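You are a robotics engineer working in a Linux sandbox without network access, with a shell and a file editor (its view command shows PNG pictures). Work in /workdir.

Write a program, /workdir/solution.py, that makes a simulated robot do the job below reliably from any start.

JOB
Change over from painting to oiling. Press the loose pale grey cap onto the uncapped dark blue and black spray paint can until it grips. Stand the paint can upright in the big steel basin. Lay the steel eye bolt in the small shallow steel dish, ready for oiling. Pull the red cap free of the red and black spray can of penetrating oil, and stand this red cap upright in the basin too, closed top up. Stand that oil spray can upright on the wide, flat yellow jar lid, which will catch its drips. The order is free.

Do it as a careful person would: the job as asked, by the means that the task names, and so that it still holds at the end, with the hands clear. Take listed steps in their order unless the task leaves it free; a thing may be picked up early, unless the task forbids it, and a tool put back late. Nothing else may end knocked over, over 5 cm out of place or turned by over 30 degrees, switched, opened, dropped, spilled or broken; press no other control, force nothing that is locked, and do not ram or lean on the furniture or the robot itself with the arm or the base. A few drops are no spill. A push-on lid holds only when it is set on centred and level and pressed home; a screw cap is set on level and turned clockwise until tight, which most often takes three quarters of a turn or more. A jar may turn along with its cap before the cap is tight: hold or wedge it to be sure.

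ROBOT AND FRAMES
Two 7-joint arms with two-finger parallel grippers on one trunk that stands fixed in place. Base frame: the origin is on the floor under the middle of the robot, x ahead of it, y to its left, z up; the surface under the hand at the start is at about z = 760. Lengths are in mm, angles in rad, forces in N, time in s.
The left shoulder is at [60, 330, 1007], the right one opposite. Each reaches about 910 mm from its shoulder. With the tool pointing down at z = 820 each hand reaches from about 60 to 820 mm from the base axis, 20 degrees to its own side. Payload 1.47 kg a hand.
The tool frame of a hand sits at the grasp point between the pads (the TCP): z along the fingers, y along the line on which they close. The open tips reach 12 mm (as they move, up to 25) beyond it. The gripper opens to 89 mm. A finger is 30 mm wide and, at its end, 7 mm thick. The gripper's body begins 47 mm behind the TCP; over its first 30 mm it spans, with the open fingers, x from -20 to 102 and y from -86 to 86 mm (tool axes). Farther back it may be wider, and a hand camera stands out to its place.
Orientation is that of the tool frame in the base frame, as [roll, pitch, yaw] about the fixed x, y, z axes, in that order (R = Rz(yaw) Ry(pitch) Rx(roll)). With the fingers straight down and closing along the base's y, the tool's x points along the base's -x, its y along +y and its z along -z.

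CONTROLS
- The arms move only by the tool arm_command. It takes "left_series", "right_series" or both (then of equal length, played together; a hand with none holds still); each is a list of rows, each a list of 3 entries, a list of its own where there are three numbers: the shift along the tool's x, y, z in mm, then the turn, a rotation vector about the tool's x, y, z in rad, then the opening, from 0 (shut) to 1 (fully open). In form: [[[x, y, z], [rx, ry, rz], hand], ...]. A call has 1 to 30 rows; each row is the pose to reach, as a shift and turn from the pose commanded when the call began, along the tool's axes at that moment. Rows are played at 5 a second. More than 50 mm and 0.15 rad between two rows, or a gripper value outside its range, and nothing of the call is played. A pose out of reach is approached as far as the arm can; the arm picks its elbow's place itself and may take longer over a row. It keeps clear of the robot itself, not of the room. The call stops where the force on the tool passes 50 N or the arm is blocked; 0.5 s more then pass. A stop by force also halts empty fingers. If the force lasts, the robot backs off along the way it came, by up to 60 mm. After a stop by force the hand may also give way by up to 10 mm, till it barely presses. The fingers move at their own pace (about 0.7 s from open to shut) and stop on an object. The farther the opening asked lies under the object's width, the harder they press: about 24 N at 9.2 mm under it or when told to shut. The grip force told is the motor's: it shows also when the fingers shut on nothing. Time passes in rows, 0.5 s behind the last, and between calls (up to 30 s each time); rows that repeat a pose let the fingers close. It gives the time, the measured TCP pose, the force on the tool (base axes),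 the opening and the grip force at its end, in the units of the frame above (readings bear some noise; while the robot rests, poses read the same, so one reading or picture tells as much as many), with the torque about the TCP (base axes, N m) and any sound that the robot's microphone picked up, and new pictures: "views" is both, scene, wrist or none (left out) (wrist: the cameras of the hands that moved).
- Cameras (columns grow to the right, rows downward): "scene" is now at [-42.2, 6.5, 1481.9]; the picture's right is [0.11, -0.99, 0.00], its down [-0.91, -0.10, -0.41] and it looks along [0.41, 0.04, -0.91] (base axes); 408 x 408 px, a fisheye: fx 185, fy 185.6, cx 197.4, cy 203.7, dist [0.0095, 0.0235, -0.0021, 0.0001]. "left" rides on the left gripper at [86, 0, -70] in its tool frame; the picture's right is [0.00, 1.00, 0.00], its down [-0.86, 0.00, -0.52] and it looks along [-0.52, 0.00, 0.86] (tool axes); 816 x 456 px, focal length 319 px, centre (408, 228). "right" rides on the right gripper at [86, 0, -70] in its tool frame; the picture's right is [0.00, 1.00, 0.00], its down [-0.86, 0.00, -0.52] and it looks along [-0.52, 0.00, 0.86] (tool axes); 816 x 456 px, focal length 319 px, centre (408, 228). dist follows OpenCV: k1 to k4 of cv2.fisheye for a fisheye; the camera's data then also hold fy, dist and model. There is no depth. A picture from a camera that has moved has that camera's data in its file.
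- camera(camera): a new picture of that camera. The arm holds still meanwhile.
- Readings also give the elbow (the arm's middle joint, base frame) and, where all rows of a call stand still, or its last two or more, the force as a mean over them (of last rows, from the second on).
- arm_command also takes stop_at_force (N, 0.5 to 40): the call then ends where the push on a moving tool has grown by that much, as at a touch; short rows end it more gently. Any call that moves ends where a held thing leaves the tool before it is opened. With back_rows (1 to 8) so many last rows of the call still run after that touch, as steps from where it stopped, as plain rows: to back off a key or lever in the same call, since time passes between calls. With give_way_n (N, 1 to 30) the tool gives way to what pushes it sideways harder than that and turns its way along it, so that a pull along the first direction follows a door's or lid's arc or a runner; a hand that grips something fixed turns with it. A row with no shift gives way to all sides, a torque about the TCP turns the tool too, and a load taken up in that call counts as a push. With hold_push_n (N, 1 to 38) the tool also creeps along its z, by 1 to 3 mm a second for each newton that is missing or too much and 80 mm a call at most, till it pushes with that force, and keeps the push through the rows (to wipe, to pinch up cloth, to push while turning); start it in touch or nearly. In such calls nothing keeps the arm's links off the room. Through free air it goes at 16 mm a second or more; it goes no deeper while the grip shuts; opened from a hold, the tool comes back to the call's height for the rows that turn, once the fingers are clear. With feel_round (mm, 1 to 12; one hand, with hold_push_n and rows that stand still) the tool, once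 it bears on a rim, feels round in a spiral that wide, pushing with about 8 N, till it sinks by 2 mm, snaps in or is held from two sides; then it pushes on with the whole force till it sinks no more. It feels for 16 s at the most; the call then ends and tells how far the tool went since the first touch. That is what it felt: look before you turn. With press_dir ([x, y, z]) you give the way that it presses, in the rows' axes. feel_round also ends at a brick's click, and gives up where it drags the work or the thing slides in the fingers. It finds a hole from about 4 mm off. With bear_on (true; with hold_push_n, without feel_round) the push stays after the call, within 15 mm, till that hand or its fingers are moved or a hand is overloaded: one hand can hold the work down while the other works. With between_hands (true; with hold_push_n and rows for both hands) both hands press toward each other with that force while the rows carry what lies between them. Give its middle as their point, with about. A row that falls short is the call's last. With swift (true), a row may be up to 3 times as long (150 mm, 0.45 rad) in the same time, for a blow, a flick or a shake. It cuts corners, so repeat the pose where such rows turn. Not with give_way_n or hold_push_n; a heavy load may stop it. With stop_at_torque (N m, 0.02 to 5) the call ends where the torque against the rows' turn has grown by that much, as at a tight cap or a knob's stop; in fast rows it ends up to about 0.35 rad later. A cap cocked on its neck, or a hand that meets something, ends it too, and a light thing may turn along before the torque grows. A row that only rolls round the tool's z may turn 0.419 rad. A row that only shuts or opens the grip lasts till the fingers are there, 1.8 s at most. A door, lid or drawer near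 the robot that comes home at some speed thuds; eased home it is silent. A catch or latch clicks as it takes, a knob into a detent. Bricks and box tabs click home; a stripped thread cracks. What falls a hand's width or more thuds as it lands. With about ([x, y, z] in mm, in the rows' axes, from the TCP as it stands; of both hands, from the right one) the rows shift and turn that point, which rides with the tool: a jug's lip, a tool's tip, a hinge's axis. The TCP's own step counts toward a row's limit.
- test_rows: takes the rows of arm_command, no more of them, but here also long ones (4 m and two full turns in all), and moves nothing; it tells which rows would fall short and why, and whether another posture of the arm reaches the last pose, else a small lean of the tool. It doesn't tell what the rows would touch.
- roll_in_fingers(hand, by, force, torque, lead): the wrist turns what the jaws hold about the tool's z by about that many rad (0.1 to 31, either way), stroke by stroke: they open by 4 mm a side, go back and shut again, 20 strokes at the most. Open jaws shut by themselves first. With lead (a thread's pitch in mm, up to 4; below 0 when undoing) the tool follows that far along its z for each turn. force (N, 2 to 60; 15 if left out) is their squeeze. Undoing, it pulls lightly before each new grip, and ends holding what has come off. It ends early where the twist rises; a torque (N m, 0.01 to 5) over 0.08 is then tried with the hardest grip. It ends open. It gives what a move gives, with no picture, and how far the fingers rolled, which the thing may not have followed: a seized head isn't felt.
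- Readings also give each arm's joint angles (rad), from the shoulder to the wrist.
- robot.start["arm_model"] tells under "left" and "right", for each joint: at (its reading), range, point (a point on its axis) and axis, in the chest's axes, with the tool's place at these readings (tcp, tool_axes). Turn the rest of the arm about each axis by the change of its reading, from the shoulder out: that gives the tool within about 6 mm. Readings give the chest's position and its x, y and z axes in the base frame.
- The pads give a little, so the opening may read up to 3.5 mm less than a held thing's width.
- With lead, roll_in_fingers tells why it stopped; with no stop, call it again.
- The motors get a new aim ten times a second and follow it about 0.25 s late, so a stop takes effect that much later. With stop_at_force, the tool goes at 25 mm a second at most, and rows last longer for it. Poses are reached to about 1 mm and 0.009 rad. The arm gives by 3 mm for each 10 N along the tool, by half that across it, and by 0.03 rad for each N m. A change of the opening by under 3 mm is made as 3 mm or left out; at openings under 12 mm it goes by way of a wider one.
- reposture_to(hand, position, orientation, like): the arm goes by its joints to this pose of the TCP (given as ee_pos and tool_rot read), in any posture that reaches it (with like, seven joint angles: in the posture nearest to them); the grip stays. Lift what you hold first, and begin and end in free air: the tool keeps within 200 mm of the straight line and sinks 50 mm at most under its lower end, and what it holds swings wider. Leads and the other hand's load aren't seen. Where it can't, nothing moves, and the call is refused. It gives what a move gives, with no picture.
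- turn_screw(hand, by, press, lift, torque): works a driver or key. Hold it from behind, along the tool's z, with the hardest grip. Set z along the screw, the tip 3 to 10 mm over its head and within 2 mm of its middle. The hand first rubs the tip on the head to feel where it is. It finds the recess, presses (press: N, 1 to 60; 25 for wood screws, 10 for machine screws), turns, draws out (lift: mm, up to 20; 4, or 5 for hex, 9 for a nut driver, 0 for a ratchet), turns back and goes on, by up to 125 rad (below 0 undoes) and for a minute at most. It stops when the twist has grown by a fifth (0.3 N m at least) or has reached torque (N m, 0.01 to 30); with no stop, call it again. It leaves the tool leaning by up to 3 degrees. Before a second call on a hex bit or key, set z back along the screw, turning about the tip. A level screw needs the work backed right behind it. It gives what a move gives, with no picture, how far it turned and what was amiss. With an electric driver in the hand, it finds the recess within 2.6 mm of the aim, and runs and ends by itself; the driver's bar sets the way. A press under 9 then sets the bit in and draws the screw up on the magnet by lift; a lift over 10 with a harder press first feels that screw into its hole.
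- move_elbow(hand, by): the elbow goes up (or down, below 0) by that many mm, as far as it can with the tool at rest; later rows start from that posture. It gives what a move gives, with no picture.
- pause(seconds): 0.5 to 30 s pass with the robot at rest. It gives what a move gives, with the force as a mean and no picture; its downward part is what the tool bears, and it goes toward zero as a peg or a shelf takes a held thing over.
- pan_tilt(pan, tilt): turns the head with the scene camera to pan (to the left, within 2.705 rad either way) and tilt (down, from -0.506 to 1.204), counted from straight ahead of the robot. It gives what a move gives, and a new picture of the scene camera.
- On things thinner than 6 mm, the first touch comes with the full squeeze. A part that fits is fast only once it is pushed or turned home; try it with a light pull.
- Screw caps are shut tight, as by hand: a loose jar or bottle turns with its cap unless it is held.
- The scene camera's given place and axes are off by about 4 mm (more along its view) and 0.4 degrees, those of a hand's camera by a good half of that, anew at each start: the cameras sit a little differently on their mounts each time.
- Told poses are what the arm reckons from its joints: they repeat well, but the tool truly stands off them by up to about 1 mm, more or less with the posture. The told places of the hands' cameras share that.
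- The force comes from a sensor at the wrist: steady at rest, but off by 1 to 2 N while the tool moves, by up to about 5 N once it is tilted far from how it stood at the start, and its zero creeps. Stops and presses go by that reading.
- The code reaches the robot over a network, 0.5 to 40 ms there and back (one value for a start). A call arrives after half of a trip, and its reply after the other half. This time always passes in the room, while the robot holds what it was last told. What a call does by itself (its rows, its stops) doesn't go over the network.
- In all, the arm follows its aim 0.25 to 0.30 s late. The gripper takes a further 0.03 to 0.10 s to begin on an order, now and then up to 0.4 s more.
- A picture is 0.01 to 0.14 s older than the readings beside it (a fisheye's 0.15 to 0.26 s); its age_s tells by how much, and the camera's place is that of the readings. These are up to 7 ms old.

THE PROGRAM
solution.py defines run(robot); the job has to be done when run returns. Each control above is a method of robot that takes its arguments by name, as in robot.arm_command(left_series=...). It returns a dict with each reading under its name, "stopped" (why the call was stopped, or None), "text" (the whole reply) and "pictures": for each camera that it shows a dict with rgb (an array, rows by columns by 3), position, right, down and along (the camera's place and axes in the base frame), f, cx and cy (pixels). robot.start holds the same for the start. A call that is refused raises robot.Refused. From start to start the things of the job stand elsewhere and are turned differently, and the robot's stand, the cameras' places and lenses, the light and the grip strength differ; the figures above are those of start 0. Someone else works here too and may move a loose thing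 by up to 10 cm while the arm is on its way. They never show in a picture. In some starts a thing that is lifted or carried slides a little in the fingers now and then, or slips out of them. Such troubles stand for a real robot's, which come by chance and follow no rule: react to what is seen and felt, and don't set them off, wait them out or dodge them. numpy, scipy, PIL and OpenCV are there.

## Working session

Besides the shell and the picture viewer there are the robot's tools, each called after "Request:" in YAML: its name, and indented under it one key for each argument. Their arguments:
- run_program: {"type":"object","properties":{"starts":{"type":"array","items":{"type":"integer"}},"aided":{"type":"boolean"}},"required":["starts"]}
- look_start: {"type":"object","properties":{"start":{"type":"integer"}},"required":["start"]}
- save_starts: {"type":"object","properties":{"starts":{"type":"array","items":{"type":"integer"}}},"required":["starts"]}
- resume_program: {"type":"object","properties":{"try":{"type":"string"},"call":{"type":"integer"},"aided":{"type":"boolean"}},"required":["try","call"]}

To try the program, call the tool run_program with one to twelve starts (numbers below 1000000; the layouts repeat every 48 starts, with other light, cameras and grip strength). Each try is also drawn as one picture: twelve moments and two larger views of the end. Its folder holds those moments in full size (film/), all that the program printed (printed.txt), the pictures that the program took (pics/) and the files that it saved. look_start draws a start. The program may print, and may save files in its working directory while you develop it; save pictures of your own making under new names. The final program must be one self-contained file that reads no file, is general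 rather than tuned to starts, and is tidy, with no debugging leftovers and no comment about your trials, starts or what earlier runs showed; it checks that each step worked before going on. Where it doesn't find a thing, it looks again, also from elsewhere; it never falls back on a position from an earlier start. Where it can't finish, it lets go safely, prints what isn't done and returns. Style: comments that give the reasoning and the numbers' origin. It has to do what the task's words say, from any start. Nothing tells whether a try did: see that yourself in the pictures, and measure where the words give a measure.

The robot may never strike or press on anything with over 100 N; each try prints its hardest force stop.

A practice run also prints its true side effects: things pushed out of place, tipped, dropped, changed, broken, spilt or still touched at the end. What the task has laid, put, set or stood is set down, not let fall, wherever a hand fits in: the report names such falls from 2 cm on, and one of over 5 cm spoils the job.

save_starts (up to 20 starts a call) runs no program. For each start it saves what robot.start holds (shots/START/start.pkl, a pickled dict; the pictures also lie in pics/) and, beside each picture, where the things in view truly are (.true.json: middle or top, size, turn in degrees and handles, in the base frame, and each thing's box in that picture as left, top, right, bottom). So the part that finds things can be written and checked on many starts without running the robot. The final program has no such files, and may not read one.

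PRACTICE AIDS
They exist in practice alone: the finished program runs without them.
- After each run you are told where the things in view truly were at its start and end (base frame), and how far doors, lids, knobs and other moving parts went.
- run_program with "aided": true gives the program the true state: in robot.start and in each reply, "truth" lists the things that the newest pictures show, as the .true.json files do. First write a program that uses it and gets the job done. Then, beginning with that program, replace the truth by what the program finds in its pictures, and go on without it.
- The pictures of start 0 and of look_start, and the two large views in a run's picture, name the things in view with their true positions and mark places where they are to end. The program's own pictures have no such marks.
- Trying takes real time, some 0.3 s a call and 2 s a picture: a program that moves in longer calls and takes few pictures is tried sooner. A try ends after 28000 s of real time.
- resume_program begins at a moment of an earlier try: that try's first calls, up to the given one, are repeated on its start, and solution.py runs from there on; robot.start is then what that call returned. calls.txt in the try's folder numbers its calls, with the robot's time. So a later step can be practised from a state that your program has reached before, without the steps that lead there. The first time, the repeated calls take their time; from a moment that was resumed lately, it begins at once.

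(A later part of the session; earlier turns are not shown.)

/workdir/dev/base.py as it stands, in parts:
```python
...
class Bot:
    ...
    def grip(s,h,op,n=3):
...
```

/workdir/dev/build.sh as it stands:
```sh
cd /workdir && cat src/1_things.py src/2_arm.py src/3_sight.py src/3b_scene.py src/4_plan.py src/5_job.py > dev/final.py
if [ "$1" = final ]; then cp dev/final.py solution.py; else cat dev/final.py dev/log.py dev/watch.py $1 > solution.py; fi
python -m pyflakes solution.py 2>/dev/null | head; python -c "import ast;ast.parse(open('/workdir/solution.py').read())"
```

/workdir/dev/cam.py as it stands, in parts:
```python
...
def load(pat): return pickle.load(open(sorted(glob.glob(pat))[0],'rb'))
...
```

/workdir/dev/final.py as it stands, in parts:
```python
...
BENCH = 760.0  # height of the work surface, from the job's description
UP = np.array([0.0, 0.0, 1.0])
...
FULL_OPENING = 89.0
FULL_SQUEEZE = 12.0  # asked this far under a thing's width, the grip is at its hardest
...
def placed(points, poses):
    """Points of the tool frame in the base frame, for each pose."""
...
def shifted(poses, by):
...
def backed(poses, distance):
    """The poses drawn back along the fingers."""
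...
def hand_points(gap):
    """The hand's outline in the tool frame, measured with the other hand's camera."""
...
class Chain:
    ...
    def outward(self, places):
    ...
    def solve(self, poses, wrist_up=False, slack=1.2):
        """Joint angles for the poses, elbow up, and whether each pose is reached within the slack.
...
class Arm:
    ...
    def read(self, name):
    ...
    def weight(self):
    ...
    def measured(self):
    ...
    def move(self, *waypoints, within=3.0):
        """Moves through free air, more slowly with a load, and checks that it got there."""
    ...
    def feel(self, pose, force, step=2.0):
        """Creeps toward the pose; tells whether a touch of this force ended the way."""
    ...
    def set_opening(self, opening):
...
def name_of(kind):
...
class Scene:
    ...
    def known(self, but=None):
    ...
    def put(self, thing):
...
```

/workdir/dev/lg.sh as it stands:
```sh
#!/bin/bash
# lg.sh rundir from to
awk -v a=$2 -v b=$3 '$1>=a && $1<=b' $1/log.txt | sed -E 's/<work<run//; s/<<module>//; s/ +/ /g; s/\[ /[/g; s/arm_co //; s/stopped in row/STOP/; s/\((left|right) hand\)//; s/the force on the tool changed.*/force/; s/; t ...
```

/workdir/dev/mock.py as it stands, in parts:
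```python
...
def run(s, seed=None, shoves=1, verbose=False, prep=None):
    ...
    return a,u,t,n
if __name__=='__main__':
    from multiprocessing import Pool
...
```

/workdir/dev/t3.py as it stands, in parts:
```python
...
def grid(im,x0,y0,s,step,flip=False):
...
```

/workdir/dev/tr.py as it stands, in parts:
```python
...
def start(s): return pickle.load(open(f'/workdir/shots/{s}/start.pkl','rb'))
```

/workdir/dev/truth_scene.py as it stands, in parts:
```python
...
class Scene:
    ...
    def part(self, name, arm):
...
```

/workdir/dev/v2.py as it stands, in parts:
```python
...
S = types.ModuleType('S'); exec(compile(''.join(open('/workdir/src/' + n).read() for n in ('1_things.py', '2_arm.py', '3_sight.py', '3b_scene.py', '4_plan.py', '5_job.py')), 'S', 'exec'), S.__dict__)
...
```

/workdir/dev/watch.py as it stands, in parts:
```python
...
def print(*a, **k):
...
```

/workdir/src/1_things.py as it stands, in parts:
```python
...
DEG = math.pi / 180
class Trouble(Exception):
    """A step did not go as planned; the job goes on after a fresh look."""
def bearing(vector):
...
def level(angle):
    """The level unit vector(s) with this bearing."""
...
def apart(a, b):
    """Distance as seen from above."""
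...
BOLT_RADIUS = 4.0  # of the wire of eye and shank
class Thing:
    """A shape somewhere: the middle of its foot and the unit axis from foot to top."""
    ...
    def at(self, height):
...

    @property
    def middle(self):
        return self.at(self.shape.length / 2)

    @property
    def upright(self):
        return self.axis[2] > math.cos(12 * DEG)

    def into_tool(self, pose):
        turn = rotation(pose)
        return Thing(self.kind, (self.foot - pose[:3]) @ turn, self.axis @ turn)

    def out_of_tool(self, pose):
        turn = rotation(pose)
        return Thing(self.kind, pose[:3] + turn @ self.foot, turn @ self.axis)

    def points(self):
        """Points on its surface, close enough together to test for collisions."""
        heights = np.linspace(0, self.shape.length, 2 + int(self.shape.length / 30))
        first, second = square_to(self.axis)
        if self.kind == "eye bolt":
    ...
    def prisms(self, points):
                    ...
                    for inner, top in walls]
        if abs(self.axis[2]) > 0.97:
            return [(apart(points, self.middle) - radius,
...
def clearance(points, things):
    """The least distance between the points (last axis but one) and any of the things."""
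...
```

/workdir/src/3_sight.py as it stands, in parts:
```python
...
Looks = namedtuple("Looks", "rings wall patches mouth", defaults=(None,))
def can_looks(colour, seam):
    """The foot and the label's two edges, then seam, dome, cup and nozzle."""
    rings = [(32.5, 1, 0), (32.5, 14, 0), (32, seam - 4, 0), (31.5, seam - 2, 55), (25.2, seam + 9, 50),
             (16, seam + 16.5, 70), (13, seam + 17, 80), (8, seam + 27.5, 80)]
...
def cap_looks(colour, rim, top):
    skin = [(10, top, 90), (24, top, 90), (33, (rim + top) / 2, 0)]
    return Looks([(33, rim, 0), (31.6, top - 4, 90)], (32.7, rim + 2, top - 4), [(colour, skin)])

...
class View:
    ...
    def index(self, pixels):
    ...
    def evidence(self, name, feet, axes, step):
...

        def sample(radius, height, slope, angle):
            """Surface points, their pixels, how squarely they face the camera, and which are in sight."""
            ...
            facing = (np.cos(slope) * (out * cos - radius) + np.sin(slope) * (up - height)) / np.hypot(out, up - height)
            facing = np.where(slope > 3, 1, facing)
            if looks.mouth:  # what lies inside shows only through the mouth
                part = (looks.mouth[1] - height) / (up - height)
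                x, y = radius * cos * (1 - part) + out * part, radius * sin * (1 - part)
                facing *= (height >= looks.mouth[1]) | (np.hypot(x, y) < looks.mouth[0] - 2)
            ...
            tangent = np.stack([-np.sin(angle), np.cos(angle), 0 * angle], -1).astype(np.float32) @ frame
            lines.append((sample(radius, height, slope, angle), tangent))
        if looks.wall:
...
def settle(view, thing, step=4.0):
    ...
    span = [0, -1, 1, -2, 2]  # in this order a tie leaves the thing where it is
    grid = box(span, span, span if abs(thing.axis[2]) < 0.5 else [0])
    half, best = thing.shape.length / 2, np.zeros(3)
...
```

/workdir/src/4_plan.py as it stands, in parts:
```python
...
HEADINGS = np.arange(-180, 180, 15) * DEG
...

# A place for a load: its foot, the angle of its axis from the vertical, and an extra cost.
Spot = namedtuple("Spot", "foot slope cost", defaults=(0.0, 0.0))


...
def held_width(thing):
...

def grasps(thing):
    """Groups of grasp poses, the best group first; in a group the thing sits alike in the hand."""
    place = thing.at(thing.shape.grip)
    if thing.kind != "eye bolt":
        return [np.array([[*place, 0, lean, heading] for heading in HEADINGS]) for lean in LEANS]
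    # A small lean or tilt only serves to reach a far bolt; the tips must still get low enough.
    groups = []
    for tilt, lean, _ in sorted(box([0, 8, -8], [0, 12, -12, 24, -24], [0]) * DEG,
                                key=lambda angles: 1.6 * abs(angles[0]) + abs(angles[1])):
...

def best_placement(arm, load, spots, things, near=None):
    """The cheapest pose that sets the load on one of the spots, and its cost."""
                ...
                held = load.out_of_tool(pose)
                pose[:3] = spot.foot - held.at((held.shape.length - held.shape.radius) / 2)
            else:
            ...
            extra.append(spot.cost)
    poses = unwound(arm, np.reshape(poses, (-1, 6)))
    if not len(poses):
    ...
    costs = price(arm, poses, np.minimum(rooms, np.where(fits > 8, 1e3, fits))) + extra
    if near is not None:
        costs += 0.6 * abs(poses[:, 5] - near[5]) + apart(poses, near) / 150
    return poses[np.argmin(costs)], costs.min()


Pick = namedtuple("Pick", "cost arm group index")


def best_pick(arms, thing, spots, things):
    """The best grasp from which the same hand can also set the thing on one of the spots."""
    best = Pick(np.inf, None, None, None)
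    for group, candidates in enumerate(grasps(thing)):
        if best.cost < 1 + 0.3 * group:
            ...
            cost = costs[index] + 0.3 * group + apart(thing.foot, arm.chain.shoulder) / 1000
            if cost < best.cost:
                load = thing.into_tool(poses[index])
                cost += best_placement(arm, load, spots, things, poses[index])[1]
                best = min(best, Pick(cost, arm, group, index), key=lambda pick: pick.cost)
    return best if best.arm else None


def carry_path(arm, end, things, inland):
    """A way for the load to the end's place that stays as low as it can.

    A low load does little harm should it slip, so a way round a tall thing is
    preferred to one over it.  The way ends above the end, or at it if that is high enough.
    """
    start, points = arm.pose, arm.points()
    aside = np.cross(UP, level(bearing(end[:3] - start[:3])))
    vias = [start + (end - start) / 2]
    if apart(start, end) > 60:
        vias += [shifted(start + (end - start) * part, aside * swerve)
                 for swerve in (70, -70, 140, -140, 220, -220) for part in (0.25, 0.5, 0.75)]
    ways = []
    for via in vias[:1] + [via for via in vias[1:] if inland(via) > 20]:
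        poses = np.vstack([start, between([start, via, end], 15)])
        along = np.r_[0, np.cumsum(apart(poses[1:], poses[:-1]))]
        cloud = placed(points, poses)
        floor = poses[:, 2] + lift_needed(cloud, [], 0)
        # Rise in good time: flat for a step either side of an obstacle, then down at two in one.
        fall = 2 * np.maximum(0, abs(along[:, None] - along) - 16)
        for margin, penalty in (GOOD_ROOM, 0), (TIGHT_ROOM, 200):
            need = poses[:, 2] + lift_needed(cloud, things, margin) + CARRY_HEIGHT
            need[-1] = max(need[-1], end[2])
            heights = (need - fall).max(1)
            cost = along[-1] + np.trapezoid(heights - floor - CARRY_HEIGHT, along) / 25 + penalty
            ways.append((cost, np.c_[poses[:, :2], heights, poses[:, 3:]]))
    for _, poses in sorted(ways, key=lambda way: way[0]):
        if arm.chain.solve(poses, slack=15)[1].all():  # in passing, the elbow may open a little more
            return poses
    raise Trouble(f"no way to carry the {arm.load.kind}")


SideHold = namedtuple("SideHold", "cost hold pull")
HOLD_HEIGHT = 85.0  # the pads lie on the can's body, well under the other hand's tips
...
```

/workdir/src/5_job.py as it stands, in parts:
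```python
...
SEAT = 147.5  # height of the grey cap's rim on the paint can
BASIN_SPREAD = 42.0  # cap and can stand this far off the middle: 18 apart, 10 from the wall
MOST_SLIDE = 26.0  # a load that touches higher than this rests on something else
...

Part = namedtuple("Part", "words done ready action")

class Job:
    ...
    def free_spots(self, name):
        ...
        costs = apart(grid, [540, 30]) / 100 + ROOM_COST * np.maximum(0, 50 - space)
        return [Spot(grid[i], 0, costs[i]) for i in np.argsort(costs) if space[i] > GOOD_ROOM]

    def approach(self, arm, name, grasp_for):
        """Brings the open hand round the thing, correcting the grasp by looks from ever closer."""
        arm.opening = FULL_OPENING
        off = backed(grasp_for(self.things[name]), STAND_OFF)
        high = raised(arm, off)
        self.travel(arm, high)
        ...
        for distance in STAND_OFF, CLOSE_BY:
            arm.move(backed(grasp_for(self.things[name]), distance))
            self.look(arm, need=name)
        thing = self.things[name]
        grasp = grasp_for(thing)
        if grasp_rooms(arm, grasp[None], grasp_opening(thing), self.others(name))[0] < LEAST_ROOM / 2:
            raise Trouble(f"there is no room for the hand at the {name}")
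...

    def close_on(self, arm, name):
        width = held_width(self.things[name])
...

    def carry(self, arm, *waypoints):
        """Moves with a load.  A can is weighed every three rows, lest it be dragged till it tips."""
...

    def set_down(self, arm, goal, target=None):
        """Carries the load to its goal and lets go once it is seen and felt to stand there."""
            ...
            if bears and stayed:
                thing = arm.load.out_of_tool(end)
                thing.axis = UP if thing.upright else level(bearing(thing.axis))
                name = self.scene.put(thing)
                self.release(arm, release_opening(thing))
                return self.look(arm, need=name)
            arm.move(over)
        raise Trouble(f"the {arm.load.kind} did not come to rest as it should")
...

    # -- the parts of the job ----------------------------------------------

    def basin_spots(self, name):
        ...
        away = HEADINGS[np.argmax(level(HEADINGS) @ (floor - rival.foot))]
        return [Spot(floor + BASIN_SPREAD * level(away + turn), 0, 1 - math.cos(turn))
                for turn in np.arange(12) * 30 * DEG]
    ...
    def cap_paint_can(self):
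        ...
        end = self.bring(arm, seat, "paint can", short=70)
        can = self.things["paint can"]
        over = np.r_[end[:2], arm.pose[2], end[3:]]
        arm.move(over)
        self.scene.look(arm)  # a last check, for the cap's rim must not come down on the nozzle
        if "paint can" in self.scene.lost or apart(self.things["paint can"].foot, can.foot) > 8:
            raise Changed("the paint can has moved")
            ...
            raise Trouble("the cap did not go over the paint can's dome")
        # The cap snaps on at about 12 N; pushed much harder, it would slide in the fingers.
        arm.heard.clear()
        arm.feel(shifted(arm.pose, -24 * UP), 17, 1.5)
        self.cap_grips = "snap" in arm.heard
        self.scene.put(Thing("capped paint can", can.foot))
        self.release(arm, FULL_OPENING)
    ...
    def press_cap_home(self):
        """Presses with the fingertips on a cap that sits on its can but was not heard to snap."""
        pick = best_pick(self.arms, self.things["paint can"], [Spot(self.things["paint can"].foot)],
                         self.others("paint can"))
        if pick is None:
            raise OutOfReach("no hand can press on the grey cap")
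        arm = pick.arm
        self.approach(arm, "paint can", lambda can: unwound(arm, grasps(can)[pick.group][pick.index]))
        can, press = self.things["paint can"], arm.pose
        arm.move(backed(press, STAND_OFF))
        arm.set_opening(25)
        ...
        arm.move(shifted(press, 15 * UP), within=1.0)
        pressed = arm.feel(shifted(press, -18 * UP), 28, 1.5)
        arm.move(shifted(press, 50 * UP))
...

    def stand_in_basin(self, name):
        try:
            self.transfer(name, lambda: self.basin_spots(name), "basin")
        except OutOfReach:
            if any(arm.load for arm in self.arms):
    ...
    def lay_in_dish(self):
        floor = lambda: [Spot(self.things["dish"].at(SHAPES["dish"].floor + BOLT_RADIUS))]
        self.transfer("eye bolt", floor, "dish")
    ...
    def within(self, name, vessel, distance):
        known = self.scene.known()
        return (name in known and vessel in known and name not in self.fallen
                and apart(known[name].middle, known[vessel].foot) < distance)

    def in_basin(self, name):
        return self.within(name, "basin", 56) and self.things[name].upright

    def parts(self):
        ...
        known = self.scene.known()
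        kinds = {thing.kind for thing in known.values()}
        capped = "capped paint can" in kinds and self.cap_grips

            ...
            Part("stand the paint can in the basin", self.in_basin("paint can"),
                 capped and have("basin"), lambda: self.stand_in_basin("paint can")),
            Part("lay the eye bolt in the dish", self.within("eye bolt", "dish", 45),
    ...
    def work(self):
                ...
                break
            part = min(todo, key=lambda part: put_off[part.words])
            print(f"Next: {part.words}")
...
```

View /workdir/dev/m1.png

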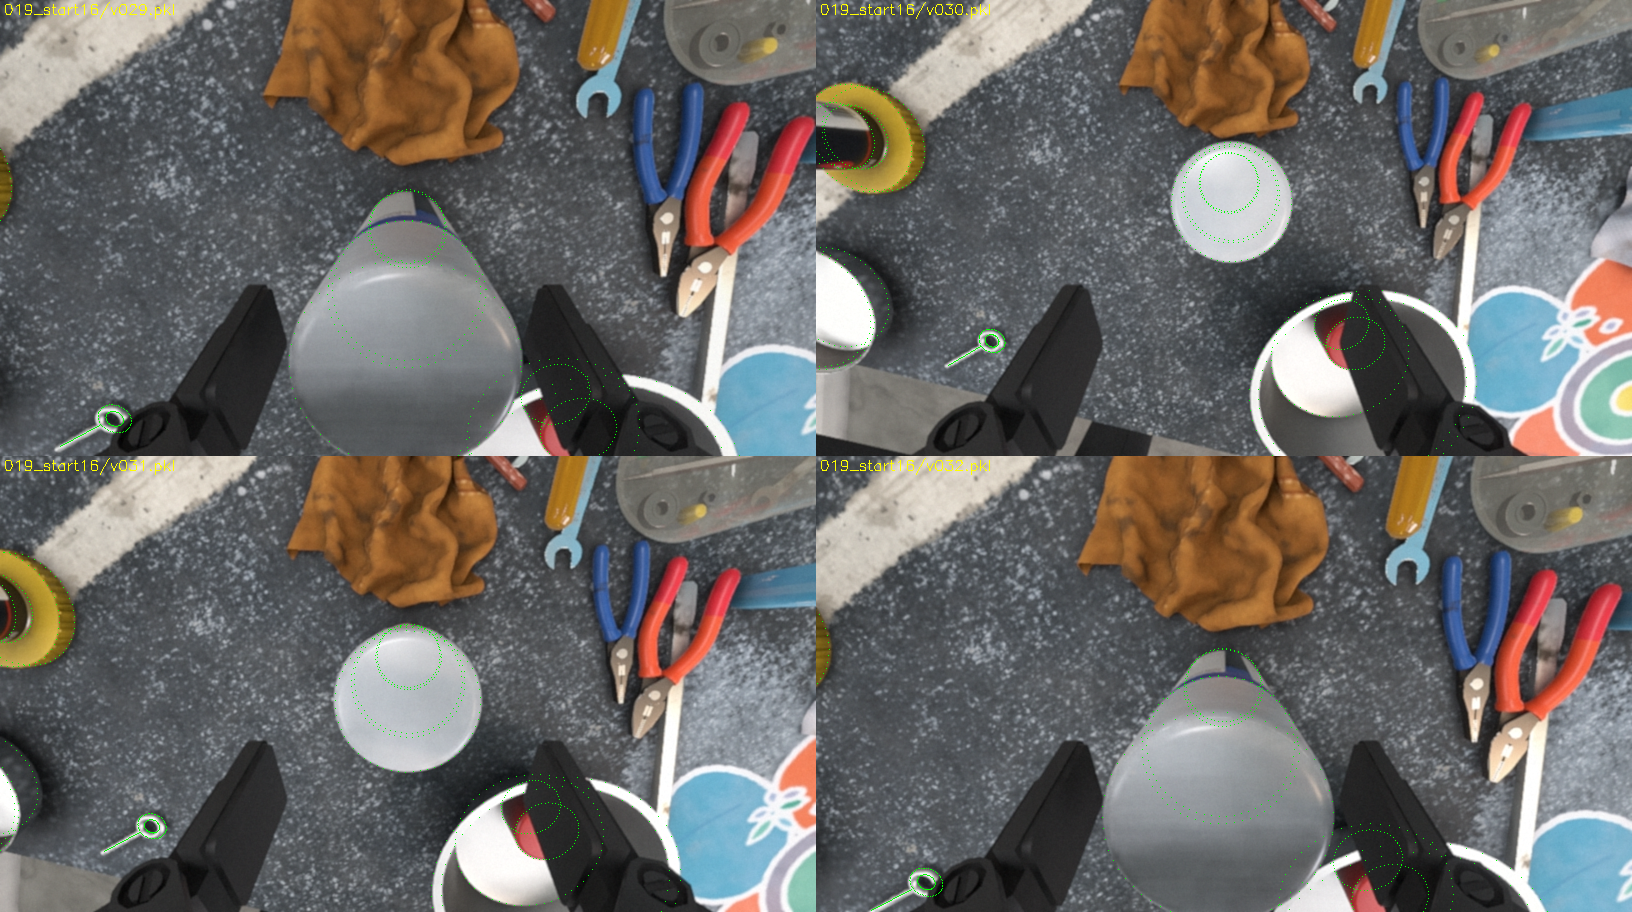

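```bash
cd /workdir && python - <<'E'
def sub(path, old, new, count=1):
    s=open(path).read(); assert s.count(old)>=1, (path, old); open(path,'w').write(s.replace(old,new,count))
p='src/5_job.py'
sub(p,"pressed = arm.feel(shifted(press, -18 * UP), 28, 1.5)","pressed = arm.feel(shifted(press, -45 * UP), 24, 3.0)")
sub(p,"arm.feel(shifted(arm.pose, -24 * UP), 17, 1.5)","arm.feel(shifted(arm.pose, -33 * UP), 17, 1.5)")
sub(p,"        # The cap snaps on at about 12 N; pushed much harder, it would slide in the fingers.\n","        # The cap snaps on at about 12 N; pushed much harder, it would slide in the fingers.\n        # Stretched out, the arm gives by 1 mm for each newton, so the way must be long.\n")
sub(p,"BASIN_SPREAD = 42.0  # cap and can stand this far off the middle: 18 apart, 10 from the wall","BASIN_SPREAD = 39.0  # cap and can stand this far off the middle: 12 apart, 5 inside the flat of the floor")
E
n=$(grep -n "slipped" runs/019_start22/log.txt | head -1 | cut -d: -f2 | cut -d' ' -f1); dev/lg.sh runs/019_start22 $((n-8)) $((n+14)) 170 | grep -v camera; for s in 11 16 17; do grep -B2 "bolt slipped" runs/019_start$s/log.txt | grep -v "##" | sed -E 's/ +/ /g' | cut -c1-150; done
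```

```text
51 t97.3 r 1 set_opening<pull_cap<uncap_oil_can<attempt [652.5 211.7 919.4] [0. 30. 45.] F [0.1 -0.3 0.5] gap 66.0 26.6 - 
52 t101.9 r 20 pull_cap<uncap_oil_can<attempt<work [652.3 212.7 959. ] [0. 30. 45.] F [0.4 0.5 0.3] gap 65.2 27.3 - ['heard: pop'] 
53 t102.8 r 2 move<pull_cap<uncap_oil_can<attempt [652.8 212.3 983.9] [0. 30. 45.] F [0.3 0.2 -0.3] gap 65.2 26.8 red cap 
54 t103.8 l 1 set_opening<uncap_oil_can<attempt<work [652.6 215.8 845.8] [-0. 78. -95.] F [0.4 -0.1 0.3] gap 88.8 0.0 - 
55 t106.7 l 11 move<uncap_oil_can<attempt<work [662.9 334.2 1140.1] [-0. 78. -95.] F [0.1 -0.4 0. ] gap 88.8 0.1 - 
56 t109.1 l repost 0 reposture<uncap_oil_can<attempt [420.1 520.1 1139.5] [-0. 30. 0.] F [-0.1 0.2 0.6] gap 88.8 0.1 - 
57 t114.1 r 21 move<carry<bring<set_down [579.4 41.7 816.6] [-0. 30. 33.] F [0.1 -0.1 0. ] gap 65.2 26.9 red cap 
58 V015 cpu0.1 paint=0.48/0.2 | ERR LOAD [-0.6 1.4 -1.1] tilt 0.1 
59 t117.8 r 17 move<carry<bring<set_down [641.4 -78.8 891.4] [-0. 30. 24.] F [0.4 -0.1 -0.2] gap 54.0 0.1 red cap STOP 15 : the held thing left the tool
59 ## the red cap slipped from the fingers
60 t119.0 r 1 set_opening<attempt [641.2 -78.4 891.6] [-0. 30. 24.] F [0.4 0.1 -0.4] gap 88.8 0.0 - 
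61 t121.5 r pause 0 attempt<_run_code [641.3 -78.4 891.5] [-0. 30. 24.] F [0.5 0. -0.3] gap 88.8 0.1 - 
62 t123.5 r 7 move<park<travel<survey [640.9 -79.3 1139.2] [-0. 30. 24.] F [0.3 0.1 -0.4] gap 88.8 0.1 - 
63 t126.2 r repost 0 reposture<park<travel<survey<attempt [420.5 -519.7 1139.9] [0. 30. -0.] F [0.4 0.1 0.1] gap 88.8 0.1 - 
64 t128.3 l 8 move<travel<survey<attempt [500.5 220. 1140.2] [0. 35. 0.] F [0.1 0.1 0.4] gap 88.8 0.2 - 
65 V016 cpu0.2 basin=0.72/0.8 dish=0.52/1.0 yello=0.69/1.0 oil c=0.40/1.0 paint=0.53/1.0 grey =0.69/0.7 | ERR basin:4 dish:1 yellow lid:0 oil can:2 paint can:1 grey cap:1
66 t129.3 l 1 move<park<travel<survey [499.6 220.2 1141.3] [-0. 30. 0.] F [0.3 0. 0.3] gap 88.8 0.1 - 
67 t130.8 l repost 0 reposture<park<travel<survey<attempt [419.4 521.5 1139.4] [0. 30. -0.] F [-0.1 0.3 0.4] gap 88.8 0.0 - 
68 t133.7 r 8 move<travel<survey<attempt [500. -220.8 1140.4] [0. 35. -0.] F [0. 0.2 0.4] gap 88.8 0.0 - 
69 V017 cpu0.2 basin=0.76/1.0 dish=0.50/0.8 yello=0.63/0.3 oil c=0.44/1.0 paint=0.43/1.0 grey =0.75/0.6 | ERR basin:1 dish:1 oil can:2 paint can:1 grey cap:2 
69 FIND red cap 750 2 ('red cap', array([638. , -80.5, 760. ]), array([0., 0., 1.])) 0.54
69 FIND eye bolt 750 2 ('eye bolt', array([517.4, 125. , 764. ]), array([-0.5, -0.9, 0. ])) 0.55
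69 ## Next: stand the red cap in the basin
70 t140.5 r 13 move<travel<approach<take [637.4 -80.7 997.1] [-0. -0. 60.] F [0.4 0.4 -0.5] gap 88.8 0.0 - 
71 V018 cpu0.3 basin=0.51/0.9 red c=0.69/1.0 grey =0.75/1.0 eye b=0.31/0.6 | ERR basin:5 grey cap:2 red cap:2 eye bolt:3 
72 t142.8 r 3 move<approach<take<transfer [639.7 -83.1 884.9] [-0. -0. 60.] F [0.2 0.3 0. ] gap 88.8 0.0 - 
73 V019 cpu0.3 basin=0.34/0.5 red c=0.76/1.0 grey =0.61/1.0 eye b=0.06/0.3 | ERR basin:5 grey cap:2 red cap:3 
144 t211.0 l arm_co 2 move<carry<take<transfer [597.2 255.8 813.7] [ 0. -0. 21.] F [ 0.4 -0.3 -0.7] gap 7.6 26.3 eye bolt 
145 t212.4 l arm_co 20 move<carry<bring<set_down [593.7 258.3 878.5] [ 0. 0. 21.] F [ 0.3 -0.3 -0.3] gap 0.0 21.7 eye bolt stopped in row 5 (left hand
209 t296.4 l arm_co 1 set_opening<close_on<take<transfer [448.6 167.6 786.1] [ 0. -0. -44.] F [-0.1 -0.1 -0.2] gap 7.5 27.7 - 
210 t297.3 l arm_co 2 move<carry<take<transfer [448.6 167.7 813.9] [ 0. -0. -44.] F [ 0. 0.1 -0.3] gap 0.0 13.9 eye bolt 
--
235 t334.1 l arm_co 1 move<lower<set_down<transfer [474.8 319.6 856.6] [ 0. -0. -0.] F [-0.2 -0.1 -0.6] gap 7.5 28.0 eye bolt 
236 t335.8 l arm_co 10 feel<lower<set_down<transfer [474.5 319.8 827.2] [ 0. -0. -0.] F [-0.2 -0.1 -0.1] gap 0.0 22.9 eye bolt stopped in row 7 (left 
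143 t201.6 l arm_co 2 move<carry<take<transfer [623.2 116.4 813.7] [ -0. -0. -99.] F [-0.1 0.2 -0.2] gap 7.7 28.1 eye bolt 
144 t203.9 l arm_co 16 move<carry<bring<set_down [534.3 180.1 812.7] [ -0. 0. -67.] F [-0.4 0.4 0.1] gap 0.0 22.5 eye bolt stopped in row 9 (left hand
```

```bash
cd /workdir && cp -r src src_v1 && python - <<'E'
def sub(path, old, new, count=1):
    s=open(path).read(); assert s.count(old)>=1, (path, old); open(path,'w').write(s.replace(old,new,count))
p='src/1_things.py'
sub(p,'''    @property
    def upright(self):
        return self.axis[2] > math.cos(12 * DEG)
''','''    @property
    def lying(self):
        return abs(self.axis[2]) < 0.5

    @property
    def toppled(self):
        return self.axis[2] < 0.5 and self.kind != "eye bolt"

    @property
    def base(self):
        """The point under its middle, on what it rests on."""
        if self.kind == "eye bolt":
            return self.at((self.shape.length - self.shape.radius) / 2) - BOLT_RADIUS * UP
        return self.middle - UP * (self.shape.radius if self.lying else self.shape.length / 2)

    def settled(self):
        """The same thing with its axis truly level or plumb."""
        axis = level(bearing(self.axis)) if self.lying else UP * np.sign(self.axis[2])
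        return Thing(self.kind, self.middle - axis * self.shape.length / 2, axis)
''')
sub(p,"        if abs(self.axis[2]) > 0.97:","        if not self.lying:")
p='src/3_sight.py'
sub(p,"span if abs(thing.axis[2]) < 0.5 else [0]","span if thing.lying else [0]")
p='src/4_plan.py'
sub(p,'''# A place for a load: its foot, the angle of its axis from the vertical, and an extra cost.
Spot = namedtuple("Spot", "foot slope cost", defaults=(0.0, 0.0))
''','''# A place for a load: its base, an extra cost, and the bearing of its axis where that matters.
Spot = namedtuple("Spot", "base cost bearing", defaults=(0.0, None))
# A way to take a thing: grasp(thing) gives the pose for the thing as it was last seen.
Pick = namedtuple("Pick", "cost arm grasp")
NO_PICK = Pick(np.inf, None, None)
''')
sub(p,'''    place = thing.at(thing.shape.grip)
    if thing.kind != "eye bolt":
        return [np.array([[*place, 0, lean, heading] for heading in HEADINGS]) for lean in LEANS]
''','''    place = grip_point(thing)
    if not thing.lying:
        return [np.array([[*place, 0, lean, heading] for heading in HEADINGS]) for lean in LEANS]
    if thing.toppled:  # held at its middle, it stays level
        return [np.array([[*thing.middle, 0, lean, bearing(thing.axis * sense)]])
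                for lean in (0, 12 * DEG) for sense in (1, -1)]
''')
sub(p,'''def grasps(thing):''','''def grip_point(thing):
    upside_down = thing.toppled and not thing.lying
    return thing.at(thing.shape.length - thing.shape.grip if upside_down else thing.shape.grip)


def grasps(thing):''')
s=open(p).read()
a=s.index('def best_placement'); b=s.index('    poses = unwound(arm, np.reshape(poses, (-1, 6)))')
s=s[:a]+'''def best_placement(arm, load, spots, things, near):
    """The pose that sets the load on one of the spots at least cost from the near pose, and that cost."""
    # Whether it stands or lies, the load is set down as it was taken up.
    lean = math.atan2(load.axis[0], -load.axis[2])
    lean -= round((lean - near[4]) / (90 * DEG)) * 90 * DEG
    angles = near[3] if load.kind == "eye bolt" else 0, lean
    poses, extra = [], []
    for spot in spots:
        headings = np.r_[near[5], HEADINGS]
        if spot.bearing is not None:
            headings = [near[5] + spot.bearing - bearing(load.out_of_tool(near).axis)]
        for heading in headings:
            pose = np.array([0, 0, 0, *angles, heading])
            poses.append(shifted(pose, spot.base - load.out_of_tool(pose).base))
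            extra.append(spot.cost)
'''+s[b:]
open(p,'w').write(s)
sub(p,'''    if near is not None:
        costs += 0.6 * abs(poses[:, 5] - near[5]) + apart(poses, near) / 150
''','''    costs += 0.6 * abs(poses[:, 5] - near[5]) + apart(poses, near) / 150
''')
sub(p,'''Pick = namedtuple("Pick", "cost arm group index")


''','')
sub(p,"    best = Pick(np.inf, None, None, None)\n","    best = NO_PICK\n")
sub(p,'''                best = min(best, Pick(cost, arm, group, index), key=lambda pick: pick.cost)
    return best if best.arm else None
''','''            if cost < best.cost:
                best = Pick(cost, arm, lambda seen, group=group, index=index: grasps(seen)[group][index])
    return best


def tipping_grasps(thing):
    """Grasps from which the hand can roll a toppled thing a quarter turn, the way its fingers point.

    One that lies then stands on its foot; one that is upside down then lies.
    """
    ways = [bearing(-thing.axis)] if thing.lying else HEADINGS[::2]
    return np.array([[*grip_point(thing), 0, sense * lean * DEG, way + (sense < 0) * np.pi]
                     for lean in (45, 55, 35, 65, 25) for sense in (1, -1) for way in ways])


def tipping_path(thing, grasp, count):
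    """The poses of that quarter turn.  It is made about the leading edge, which bears a can's weight."""
    sense = np.sign(grasp[4])
    way = sense * level(grasp[5])
    edge = thing.base + way * (thing.shape.length / 2 if thing.lying else thing.shape.radius)
    turns = np.linspace(0, 90 * DEG, count)
    poses = np.tile(grasp, (count, 1))
    poses[:, :3] = edge + Rotation.from_rotvec(turns[:, None] * np.cross(UP, way)).apply(grasp[:3] - edge)
    poses[:, 2] += 8 * (turns / turns[-1]) ** 2  # it ends just clear of the bench, to be set down by feel
    poses[:, 4] -= sense * turns
    return poses


def best_tipping(arms, thing, things, inland):
    """The best grasp for a quarter turn of a toppled thing where it is."""
    best = NO_PICK
    for arm in arms:
        poses = unwound(arm, tipping_grasps(thing))
        paths = np.array([tipping_path(thing, pose, 6) for pose in poses])
        bodies = np.array([placed(thing.into_tool(path[0]).points(), path) for path in paths])
        way = np.concatenate([paths, backed(paths[:, -1:], STAND_OFF)], 1)
        rooms = np.min([grasp_rooms(arm, poses, FULL_OPENING, things), clearance(bodies, things).min(1),
                        room(arm, way, hand_points(FULL_OPENING), things).min(1),
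                        inland(bodies[:, -1]).min(1)], 0)
        costs = price(arm, poses, rooms) + abs(abs(poses[:, 4]) - 45 * DEG)
        if costs.min() < best.cost:
            best = Pick(costs.min(), arm, lambda seen, index=np.argmin(costs): tipping_grasps(seen)[index])
    return best
''')
p='src/5_job.py'
sub(p,"Spot(grid[i], 0, costs[i])","Spot(grid[i], costs[i])")
sub(p,"level(away + turn), 0, 1 - math.cos(turn))","level(away + turn), 1 - math.cos(turn))")
s=open(p).read().replace('spot.foot','spot.base'); open(p,'w').write(s)
sub(p,'''    def approach(self, arm, name, grasp_for):
        """Brings the open hand round the thing, correcting the grasp by looks from ever closer."""
        arm.opening = FULL_OPENING
        off = backed(grasp_for(self.things[name]), STAND_OFF)
''','''    def approach(self, name, pick):
        """Brings the open hand round the thing, correcting the grasp by looks from ever closer."""
        def aim():
            return unwound(arm, pick.grasp(self.things[name]))

        arm = pick.arm
        if arm is None:
            raise OutOfReach(f"no hand can do that with the {name}")
        arm.opening = FULL_OPENING
        off = backed(aim(), STAND_OFF)
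''')
sub(p,"arm.move(backed(grasp_for(self.things[name]), distance))","arm.move(backed(aim(), distance))")
sub(p,'''        thing = self.things[name]
        grasp = grasp_for(thing)
''','''        thing, grasp = self.things[name], aim()
''')
s=open(p).read()
a=s.index('    def close_on(self'); b=s.index('    def carry(self')
s=s[:a]+'''    def grip(self, name, pick):
        """Gets hold of a thing.  Returns the arm."""
        self.approach(name, pick)
        arm, thing = pick.arm, self.things[name]
        arm.tare = arm.read("contact_force")[2]
        arm.set_opening(held_width(thing) - FULL_SQUEEZE)
        if not arm.opening + 3 < arm.gap < held_width(thing) + 3:
            self.release(arm, grasp_opening(thing))
            self.scene.lost.add(name)
            raise Trouble(f"the fingers missed the {name}")
        arm.load = self.things.pop(name).into_tool(arm.measured())
        arm.load.foot[1] -= arm.load.at(arm.load.shape.grip)[1]  # the fingers have centred it
        return arm

    def take(self, name, goal):
        """Picks the thing up with a grasp that also suits the goal.  Returns the arm."""
        arm = self.grip(name, best_pick(self.arms, self.things[name], goal(), self.others(name)))
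        self.fallen.discard(name)
        self.carry(arm, shifted(arm.pose, CARRY_HEIGHT * UP))
        return arm

'''+s[b:]
open(p,'w').write(s)
sub(p,'''                thing = arm.load.out_of_tool(end)
                thing.axis = UP if thing.upright else level(bearing(thing.axis))
                name = self.scene.put(thing)
                self.release(arm, release_opening(thing))
                return self.look(arm, need=name)
''','''                return self.let_go(arm, end)
''')
sub(p,'''    def set_down(self, arm''','''    def let_go(self, arm, end):
        """Leaves the load where the end pose has it, and sees that it stays there."""
        thing = arm.load.out_of_tool(end).settled()
        name = self.scene.put(thing)
        self.release(arm, release_opening(thing))
        self.look(arm, need=name)

    def set_down(self, arm''')
sub(p,'''        pick = best_pick(self.arms, self.things["paint can"], [Spot(self.things["paint can"].foot)],
                         self.others("paint can"))
        if pick is None:
            raise OutOfReach("no hand can press on the grey cap")
        arm = pick.arm
        self.approach(arm, "paint can", lambda can: unwound(arm, grasps(can)[pick.group][pick.index]))
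        can, press = self.things["paint can"], arm.pose
''','''        can = self.things["paint can"]
        pick = best_pick(self.arms, can, [Spot(can.base)], self.others("paint can"))
        self.approach("paint can", pick)
        arm, can, press = pick.arm, self.things["paint can"], pick.arm.pose
''')
sub(p,'''SHAPES["dish"].floor + BOLT_RADIUS))]''','''SHAPES["dish"].floor))]''')
sub(p,'''    # -- the parts of the job ---''','''    def set_upright(self, name):
        """Rolls a toppled thing a quarter turn toward upright, or else lays it where that can be done."""
        thing, others = self.things[name], self.others(name)
        pick = best_tipping(self.arms, thing, others, self.inland)
        if pick.arm is None:
            for spot in self.free_spots(name)[:15]:
                for way in HEADINGS[::3] if thing.lying else [None]:
                    moved = Thing(thing.kind, thing.foot, thing.axis if way is None else level(way))
                    moved.foot += spot.base - moved.base
                    goal = [spot._replace(bearing=way)]
                    if best_tipping(self.arms, moved, others, self.inland).arm \\
                            and best_pick(self.arms, thing, goal, others).arm:
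                        return self.transfer(name, lambda: goal)
        arm = self.grip(name, pick)
        path = tipping_path(arm.load.out_of_tool(arm.measured()), arm.pose, 30)
        arm.move(*path)
        end = shifted(path[-1], -8 * UP)
        if not self.lower(arm, end):
            raise Trouble(f"the {name} did not come to rest as it should")
        self.let_go(arm, end)

    # -- the parts of the job ---''')
sub(p,'''        return self.within(name, "basin", 56) and self.things[name].upright
''','''        return self.within(name, "basin", 56)
''')
sub(p,'''        return (name in known and vessel in known and name not in self.fallen
''','''        return (name in known and vessel in known and name not in self.fallen and not known[name].toppled
''')
sub(p,"        kinds = {thing.kind for thing in known.values()}\n","        kinds = {thing.kind for thing in known.values() if not thing.toppled}\n")
sub(p,'''        return [
            Part("pull the red''','''        return [
            *(Part(f"stand the {name} up again", False, True, lambda name=name: self.set_upright(name))
              for name, thing in known.items() if thing.toppled),
            Part("pull the red''')
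E
sh dev/build.sh; cd dev; OMP_NUM_THREADS=1 python mock.py 3 4 5 2>&1 | cut -c1-200 | tail
```

```text
bad 0 [(5, 7), (6, 16), (7, 16), (8, 8), (9, 1)]
7 unreach:r:move<park<begin (31, 4, 3)
1 touch:l:move<carry<bring:dish (14, 4, 3)
1 touch:r:move<travel<approach:paint can (20, 4, 3)
```

```bash
cd /workdir/dev && cat > mock2.py <<'E'
from mock import *
def prep(kind):
    def f(j,rng):
        name,how=kind
        if name=='red cap': j.scene.put(S.Thing('oil can',j.things['oil can'].foot))
        k=name
        if how=='capped': k='capped paint can'
        for _ in range(500):
            t=S.Thing(k,[0,0,0],-S.UP if how=='over' else S.level(rng.uniform(0,6.3)))
            if how=='basin':
                t=S.Thing(k,[0,0,0],-S.UP if rng.random()<.4 else S.level(rng.uniform(0,6.3))); t.foot+=j.things['basin'].at(5)+rng.uniform(0,40)*S.level(rng.uniform(0,6.3))-t.base; break
            t.foot+=np.array([rng.uniform(350,800),rng.uniform(-250,350),760])-t.base
            o=j.others(S.name_of(k))
            if j.inland(t.middle)>-10 and S.clearance(t.points(),o)>3 and all(S.apart(t.middle,x.middle)>x.shape.radius+20 for x in o): break
        j.scene.put(t); j.cap_grips=True; print('  SHOVE',t.kind,t.middle,t.axis)
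    return f
K=[('red cap','side'),('red cap','over'),('red cap','basin'),('grey cap','side'),('paint can','capped'),('paint can','bare')]
def one2(a):
    s,k,seed=a
    try:
        out=io.StringIO()
        with contextlib.redirect_stdout(out): u,t,n,j=run(s,seed,0,False,prep(K[k]))
        t=out.getvalue()+t
    except Exception as e:
        import traceback; return a,['CRASH '+repr(e)[:80]+' '+'<'.join(f.name for f in traceback.extract_tb(e.__traceback__)[::-1][:4])],'',[]
    return a,u,t,n
if __name__=='__main__':
    from multiprocessing import Pool
    from collections import Counter
    C=Counter(); N=Counter(); ups=Counter(); ex={}; bad=0
    with Pool(2) as P:
        for a,u,t,n in P.imap(one2,[(s,k,int(sys.argv[1])) for k in range(len(K)) for s in range(k%3,48,3)]):
            for l in set(t.splitlines()):
                if l.startswith('  ') and 'SHOVE' not in l: C[l]+=1; ex[l]=a
            for x in n: N[x]+=1; ex[x]=a
            ups[K[a[1]],t.count('up again')]+=1
            if u:
                bad+=1
                if bad<12: print(a,u[:1],t.splitlines()[:1])
    print('bad',bad); print(sorted(ups.items()))
    for k,v in (C+N).most_common(): print(v,k,ex[k])
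E
time OMP_NUM_THREADS=1 python mock2.py 1 2>&1 | cut -c1-700 | tail -30
```

```text
Still running in the background as job /tmp/bash_jobs.1000/fc9e9b14a31f (pid 4920).
```

```bash
cat /tmp/bash_jobs.1000/fc9e9b14a31f/stdout /tmp/bash_jobs.1000/fc9e9b14a31f/stderr | cut -c1-900
```

```text
(9, 0, 1) ['stand the red cap in the basin'] ['  SHOVE red cap [458.54 -53.11 793.  ] [ 0.67 -0.74  0.  ]']
(18, 0, 1) ['stand the red cap in the basin'] ['  SHOVE red cap [ 711.89 -162.59  793.  ] [-0.79 -0.61  0.  ]']
(21, 0, 1) ['stand the red cap in the basin'] ['  SHOVE red cap [681.9  131.39 793.  ] [-0.76  0.64  0.  ]']
(36, 0, 1) ['stand the red cap in the basin'] ['  SHOVE red cap [588.2 -72.7 793. ] [-0.42 -0.91  0.  ]']
(42, 0, 1) ['stand the red cap in the basin'] ['  SHOVE red cap [717.29  96.47 793.  ] [-0.66 -0.75  0.  ]']
(4, 1, 1) ['stand the red cap in the basin'] ['  SHOVE red cap [790.92  10.37 783.  ] [-0. -0. -1.]']
(22, 1, 1) ['stand the red cap in the basin'] ['  SHOVE red cap [438.22 -87.27 783.  ] [-0. -0. -1.]']
(40, 1, 1) ['stand the red cap in the basin'] ['  SHOVE red cap [603.19 -29.13 783.  ] [-0. -0. -1.]']
(2, 2, 1) ['stand the red cap up again'] ['  SHOVE red cap [ 607.28 -219.88  798.  ] [0.27 0.96 0.  ]']
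(5, 2, 1) ['stand the red cap up again'] ['  SHOVE red cap [ 538.33 -288.    798.  ] [-0.32 -0.95  0.  ]']
(8, 2, 1) ['stand the red cap up again'] ['  SHOVE red cap [ 578.03 -316.42  798.  ] [0.14 0.99 0.  ]']
bad 21
[((('grey cap', 'side'), 1), 3), ((('grey cap', 'side'), 2), 10), ((('grey cap', 'side'), 3), 1), ((('grey cap', 'side'), 6), 2), ((('paint can', 'bare'), 2), 11), ((('paint can', 'bare'), 3), 3), ((('paint can', 'bare'), 6), 2), ((('paint can', 'capped'), 1), 2), ((('paint can', 'capped'), 2), 11), ((('paint can', 'capped'), 3), 2), ((('paint can', 'capped'), 6), 1), ((('red cap', 'basin'), 2), 5), ((('red cap', 'basin'), 3), 3), ((('red cap', 'basin'), 4), 2), ((('red cap', 'basin'), 6), 6), ((('red cap', 'over'), 2), 4), ((('red cap', 'over'), 3), 7), ((('red cap', 'over'), 4), 4), ((('red cap', 'over'), 5), 1), ((('red cap', 'side'), 1), 2), ((('red cap', 'side'), 2), 9), ((('red cap', '
15   no hand can do that with the red cap (47, 2, 1)
14 unreach:r:move<park<begin (26, 5, 1)
8   no hand can do that with the paint can (44, 5, 1)
3   no hand can do that with the grey cap (42, 3, 1)
3 unreach:l:move<travel<approach (23, 5, 1)
2 unreach:r:move<travel<approach (41, 2, 1)
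1   no way to carry the capped oil can (42, 3, 1)
1   no hand can do that with the eye bolt (43, 4, 1)
1   there is no room to hold the oil can from the side (26, 5, 1)
1   there is no place for the red cap (26, 5, 1)
1 touch:l:move<release<let_go:dish (16, 1, 1)

real	12m1.971s
user	23m22.829s
sys	0m4.975s
```

```bash
cd /workdir/dev && cat > t24.py <<'E'
from mock2 import *
class R: start=start(0)
j=S.Job(R); a=j.right; print(a.chain.low,a.chain.high)
for p in ([450,-50,793],[600,0,793],[450,-50,940]):
    print(p)
    for lean in (65,45,25,-25,-35,-45,-65):
        poses=S.unwound(a,np.array([[*p,0,lean*S.DEG,a.chain.outward(np.array(p))+h] for h in S.HEADINGS]))
        r=S.room(a,poses,S.hand_points(89),[]); ok=a.chain.solve(poses)[1]
        print('%4d'%lean,''.join('#' if x>0 else ('o' if k else '.') for x,k in zip(r,ok)))
u,t,n,j=run(9,1,0,False,prep(K[0])); print(t[:700])
E
python t24.py 2>&1 | cut -c1-150
```

```text
[-2.93 -1.9  -2.93  0.8  -2.93 -1.54 -2.93] [2.93 1.94 2.93 3.04 2.93 2.99 2.93]
[450, -50, 793]
  65 ...#######ooooo#######..
  45 .#######################
  25 ..#####################.
 -25 ########################
 -35 ########################
 -45 ########################
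 -65 oooooooooo.....ooooooooo
[600, 0, 793]
  65 ......#####ooo#####.....
  45 .....###############....
  25 ....#################...
 -25 #########.......########
 -35 ########.........#######
 -45 ########.........#######
 -65 ooooooo...........oooooo
[450, -50, 940]
  65 ...###################..
  45 .#######################
  25 .#######################
 -25 .#######################
 -35 ########################
 -45 ########################
 -65 ..########.....########.
  SHOVE red cap [458.54 -53.11 793.  ] [ 0.67 -0.74  0.  ]
Next: stand the red cap up again
  no hand can do that with the red cap
Next: stand the oil can on the yellow lid
Next: set the grey cap on the paint can
Next: stand the paint can in the basin
Next: lay the eye bolt in the dish
Next: stand the red cap up again
Next: stand the red cap up again
Next: stand the red cap in the basin
Next: stand the red cap in the basin
Next: stand the red cap in the basin
Next: stand the red cap in the basin
Next: stand the red cap in the basin
Next: stand the red cap in the basin
```

```bash
cd /workdir/dev && cat > t24.py <<'E'
from mock2 import *
class R: start=start(0)
j=S.Job(R); a=j.right
b=S.Thing('basin',[570,-280,760]); 
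for ang in (0,90,150,180,270):
    can=S.Thing('capped paint can',b.at(5)+39*S.level(ang*S.DEG)); j.things.update({'basin':b,'paint can':can})
    out=[]
    for lean in (-40,-30,-20,-10,0,20,30,40,50):
        pose=np.array([500,0,789,0,lean*S.DEG,0]); load=S.Thing('red cap',[500,0,760]).into_tool(pose)
        e,c=S.best_placement(a,load,j.basin_spots('red cap'),[b,can],pose); out.append('%d:%.1f'%(lean,c))
    print(ang,*out)
spot=j.basin_spots('red cap')[0]
for lean in (-30,-20,-10,30,40):
    poses=np.array([[*(spot.base+29*S.UP),0,lean*S.DEG,h] for h in S.HEADINGS])
    for th in (b,can): print(lean,th.kind[:6],S.clearance(S.placed(S.hand_points(80),poses),[th]).round().astype(int).tolist())
E
python t24.py 2>&1 | cut -c1-150
```

```text
0 -40:inf -30:inf -20:inf -10:inf 0:inf 20:inf 30:inf 40:inf 50:inf
90 -40:inf -30:inf -20:inf -10:6.2 0:inf 20:inf 30:inf 40:inf 50:inf
150 -40:inf -30:inf -20:inf -10:4.5 0:inf 20:inf 30:inf 40:inf 50:inf
180 -40:inf -30:inf -20:inf -10:3.6 0:inf 20:inf 30:inf 40:inf 50:inf
270 -40:inf -30:inf -20:inf -10:5.5 0:inf 20:inf 30:inf 40:inf 50:inf
-30 basin [0, 0, 0, 0, 0, 0, 0, 0, 0, 0, 0, 0, 0, 0, 0, 0, 0, 0, 0, 0, 0, 0, 0, 0]
-30 capped [0, 0, 0, 0, 0, 0, 0, 0, 0, 0, 0, 0, 0, 0, 0, 3, 14, 25, 37, 25, 14, 3, 0, 0]
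-20 basin [0, 0, 0, 0, 0, 3, 3, 3, 0, 0, 0, 0, 0, 0, 0, 0, 0, 0, 4, 0, 0, 0, 0, 0]
-20 capped [0, 0, 0, 0, 0, 0, 0, 0, 0, 0, 0, 0, 0, 0, 0, 4, 14, 17, 22, 17, 14, 4, 0, 0]
-10 basin [0, 0, 0, 0, 1, 6, 12, 6, 1, 0, 0, 0, 0, 0, 0, 0, 1, 4, 9, 4, 1, 0, 0, 0]
-10 capped [0, 0, 0, 0, 0, 0, 0, 0, 0, 0, 0, 0, 0, 0, 0, 2, 0, 0, 7, 0, 0, 2, 0, 0]
30 basin [0, 0, 0, 0, 0, 0, 0, 0, 0, 0, 0, 0, 0, 0, 0, 0, 3, 5, 10, 5, 3, 0, 0, 0]
30 capped [0, 0, 0, 3, 0, 0, 0, 0, 0, 3, 0, 0, 0, 0, 0, 0, 0, 0, 0, 0, 0, 0, 0, 0]
40 basin [0, 0, 0, 0, 0, 0, 0, 0, 0, 0, 0, 0, 0, 0, 0, 1, 4, 8, 11, 8, 4, 1, 0, 0]
40 capped [0, 0, 0, 2, 12, 12, 16, 12, 12, 2, 0, 0, 0, 0, 0, 0, 0, 0, 0, 0, 0, 0, 0, 0]
```

```bash
cd /workdir && python - <<'E'
def sub(path, old, new, count=1):
    s=open(path).read(); assert s.count(old)>=1, (path, old); open(path,'w').write(s.replace(old,new,count))
p='src/4_plan.py'
sub(p,"for lean in (0, 12 * DEG) for sense","for lean in (0, 12 * DEG, -12 * DEG) for sense")
p='src/5_job.py'
sub(p,'Part = namedtuple("Part", "words done ready action")','Part = namedtuple("Part", "words done ready action waits", defaults=(False,))')
sub(p,'''                 capped and have("basin"), lambda: self.stand_in_basin("paint can")),''','''                 capped and have("basin"), lambda: self.stand_in_basin("paint can"),
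                 waits=not self.in_basin("red cap")),''')
sub(p,"key=lambda part: put_off[part.words])","key=lambda part: (part.waits, put_off[part.words]))")
sub(p,'''    def stand_in_basin(self, name):
        try:''','''    def stand_in_basin(self, name):
        if self.in_basin("paint can"):  # beside the tall can no hand can reach the floor
            return self.bring_nearer("paint can")
        try:''')
p='src/3_sight.py'
sub(p,"rings = [(32.5, 1, 0), (32.5, 14, 0)","rings = [(32.5, 1, -90), (32.5, 14, 0)")
sub(p,"Looks([(33, rim, 0), (31.6","Looks([(33, rim, 0 if rim else -90), (31.6")
sub(p,'''            lines.append((sample(radius, height, slope, angle), tangent))''','''            lines.append((sample(radius, height, slope, angle, corner=True), tangent))''')
sub(p,"def sample(radius, height, slope, angle):","def sample(radius, height, slope, angle, corner=False):")
sub(p,'''            facing = np.where(slope > 3, 1, facing)
''','''            facing = np.where(slope > 3, 1, facing)
            if corner:  # an edge also shows where only the wall beside it faces the camera
                facing = np.maximum(facing, out * cos - radius)
''')
E
cat > dev/scen.py <<'E'

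def _tour(j):
    for x, y, h, lean in VIEWPOINTS[:3]:
        for arm in j.arms:
            j.travel(arm, np.array([x, arm.sign * y, BENCH + h, 0, lean * DEG, 0])); keep = dict(j.things); j.scene.look(arm); j.things.update(keep); j.scene.lost.clear()
def _topple(j, name):
    global tipping_grasps
    keep = tipping_grasps
    def reverse(thing):
        ways = [bearing(thing.axis)] if thing.lying else HEADINGS[::2]
        point = thing.at(thing.shape.length - thing.shape.grip) if thing.lying else grip_point(thing)
        return np.array([[*point, 0, sense * lean * DEG, way + (sense < 0) * np.pi] for lean in (45, 55, 35) for sense in (1, -1) for way in ways])
    tipping_grasps = reverse
    try: print('TOPPLE', name, j.attempt(lambda: j.set_upright(name)), j.things.get(name) and (j.things[name].foot, j.things[name].axis))
    finally: tipping_grasps = keep
    j.scene.lost.clear()
def run(robot):
    j = Job(robot); j.begin()
    j.uncap_oil_can(); j.stand_on_lid(); j.lay_in_dish()
    j.transfer('red cap', lambda: [Spot(np.array([430, 130, 760.]))])
    _topple(j, 'red cap'); _topple(j, 'grey cap'); _tour(j)
    _topple(j, 'red cap'); _topple(j, 'grey cap'); _topple(j, 'paint can'); _tour(j)
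E
sh dev/build.sh dev/scen.py
```

```text
(no output)
```

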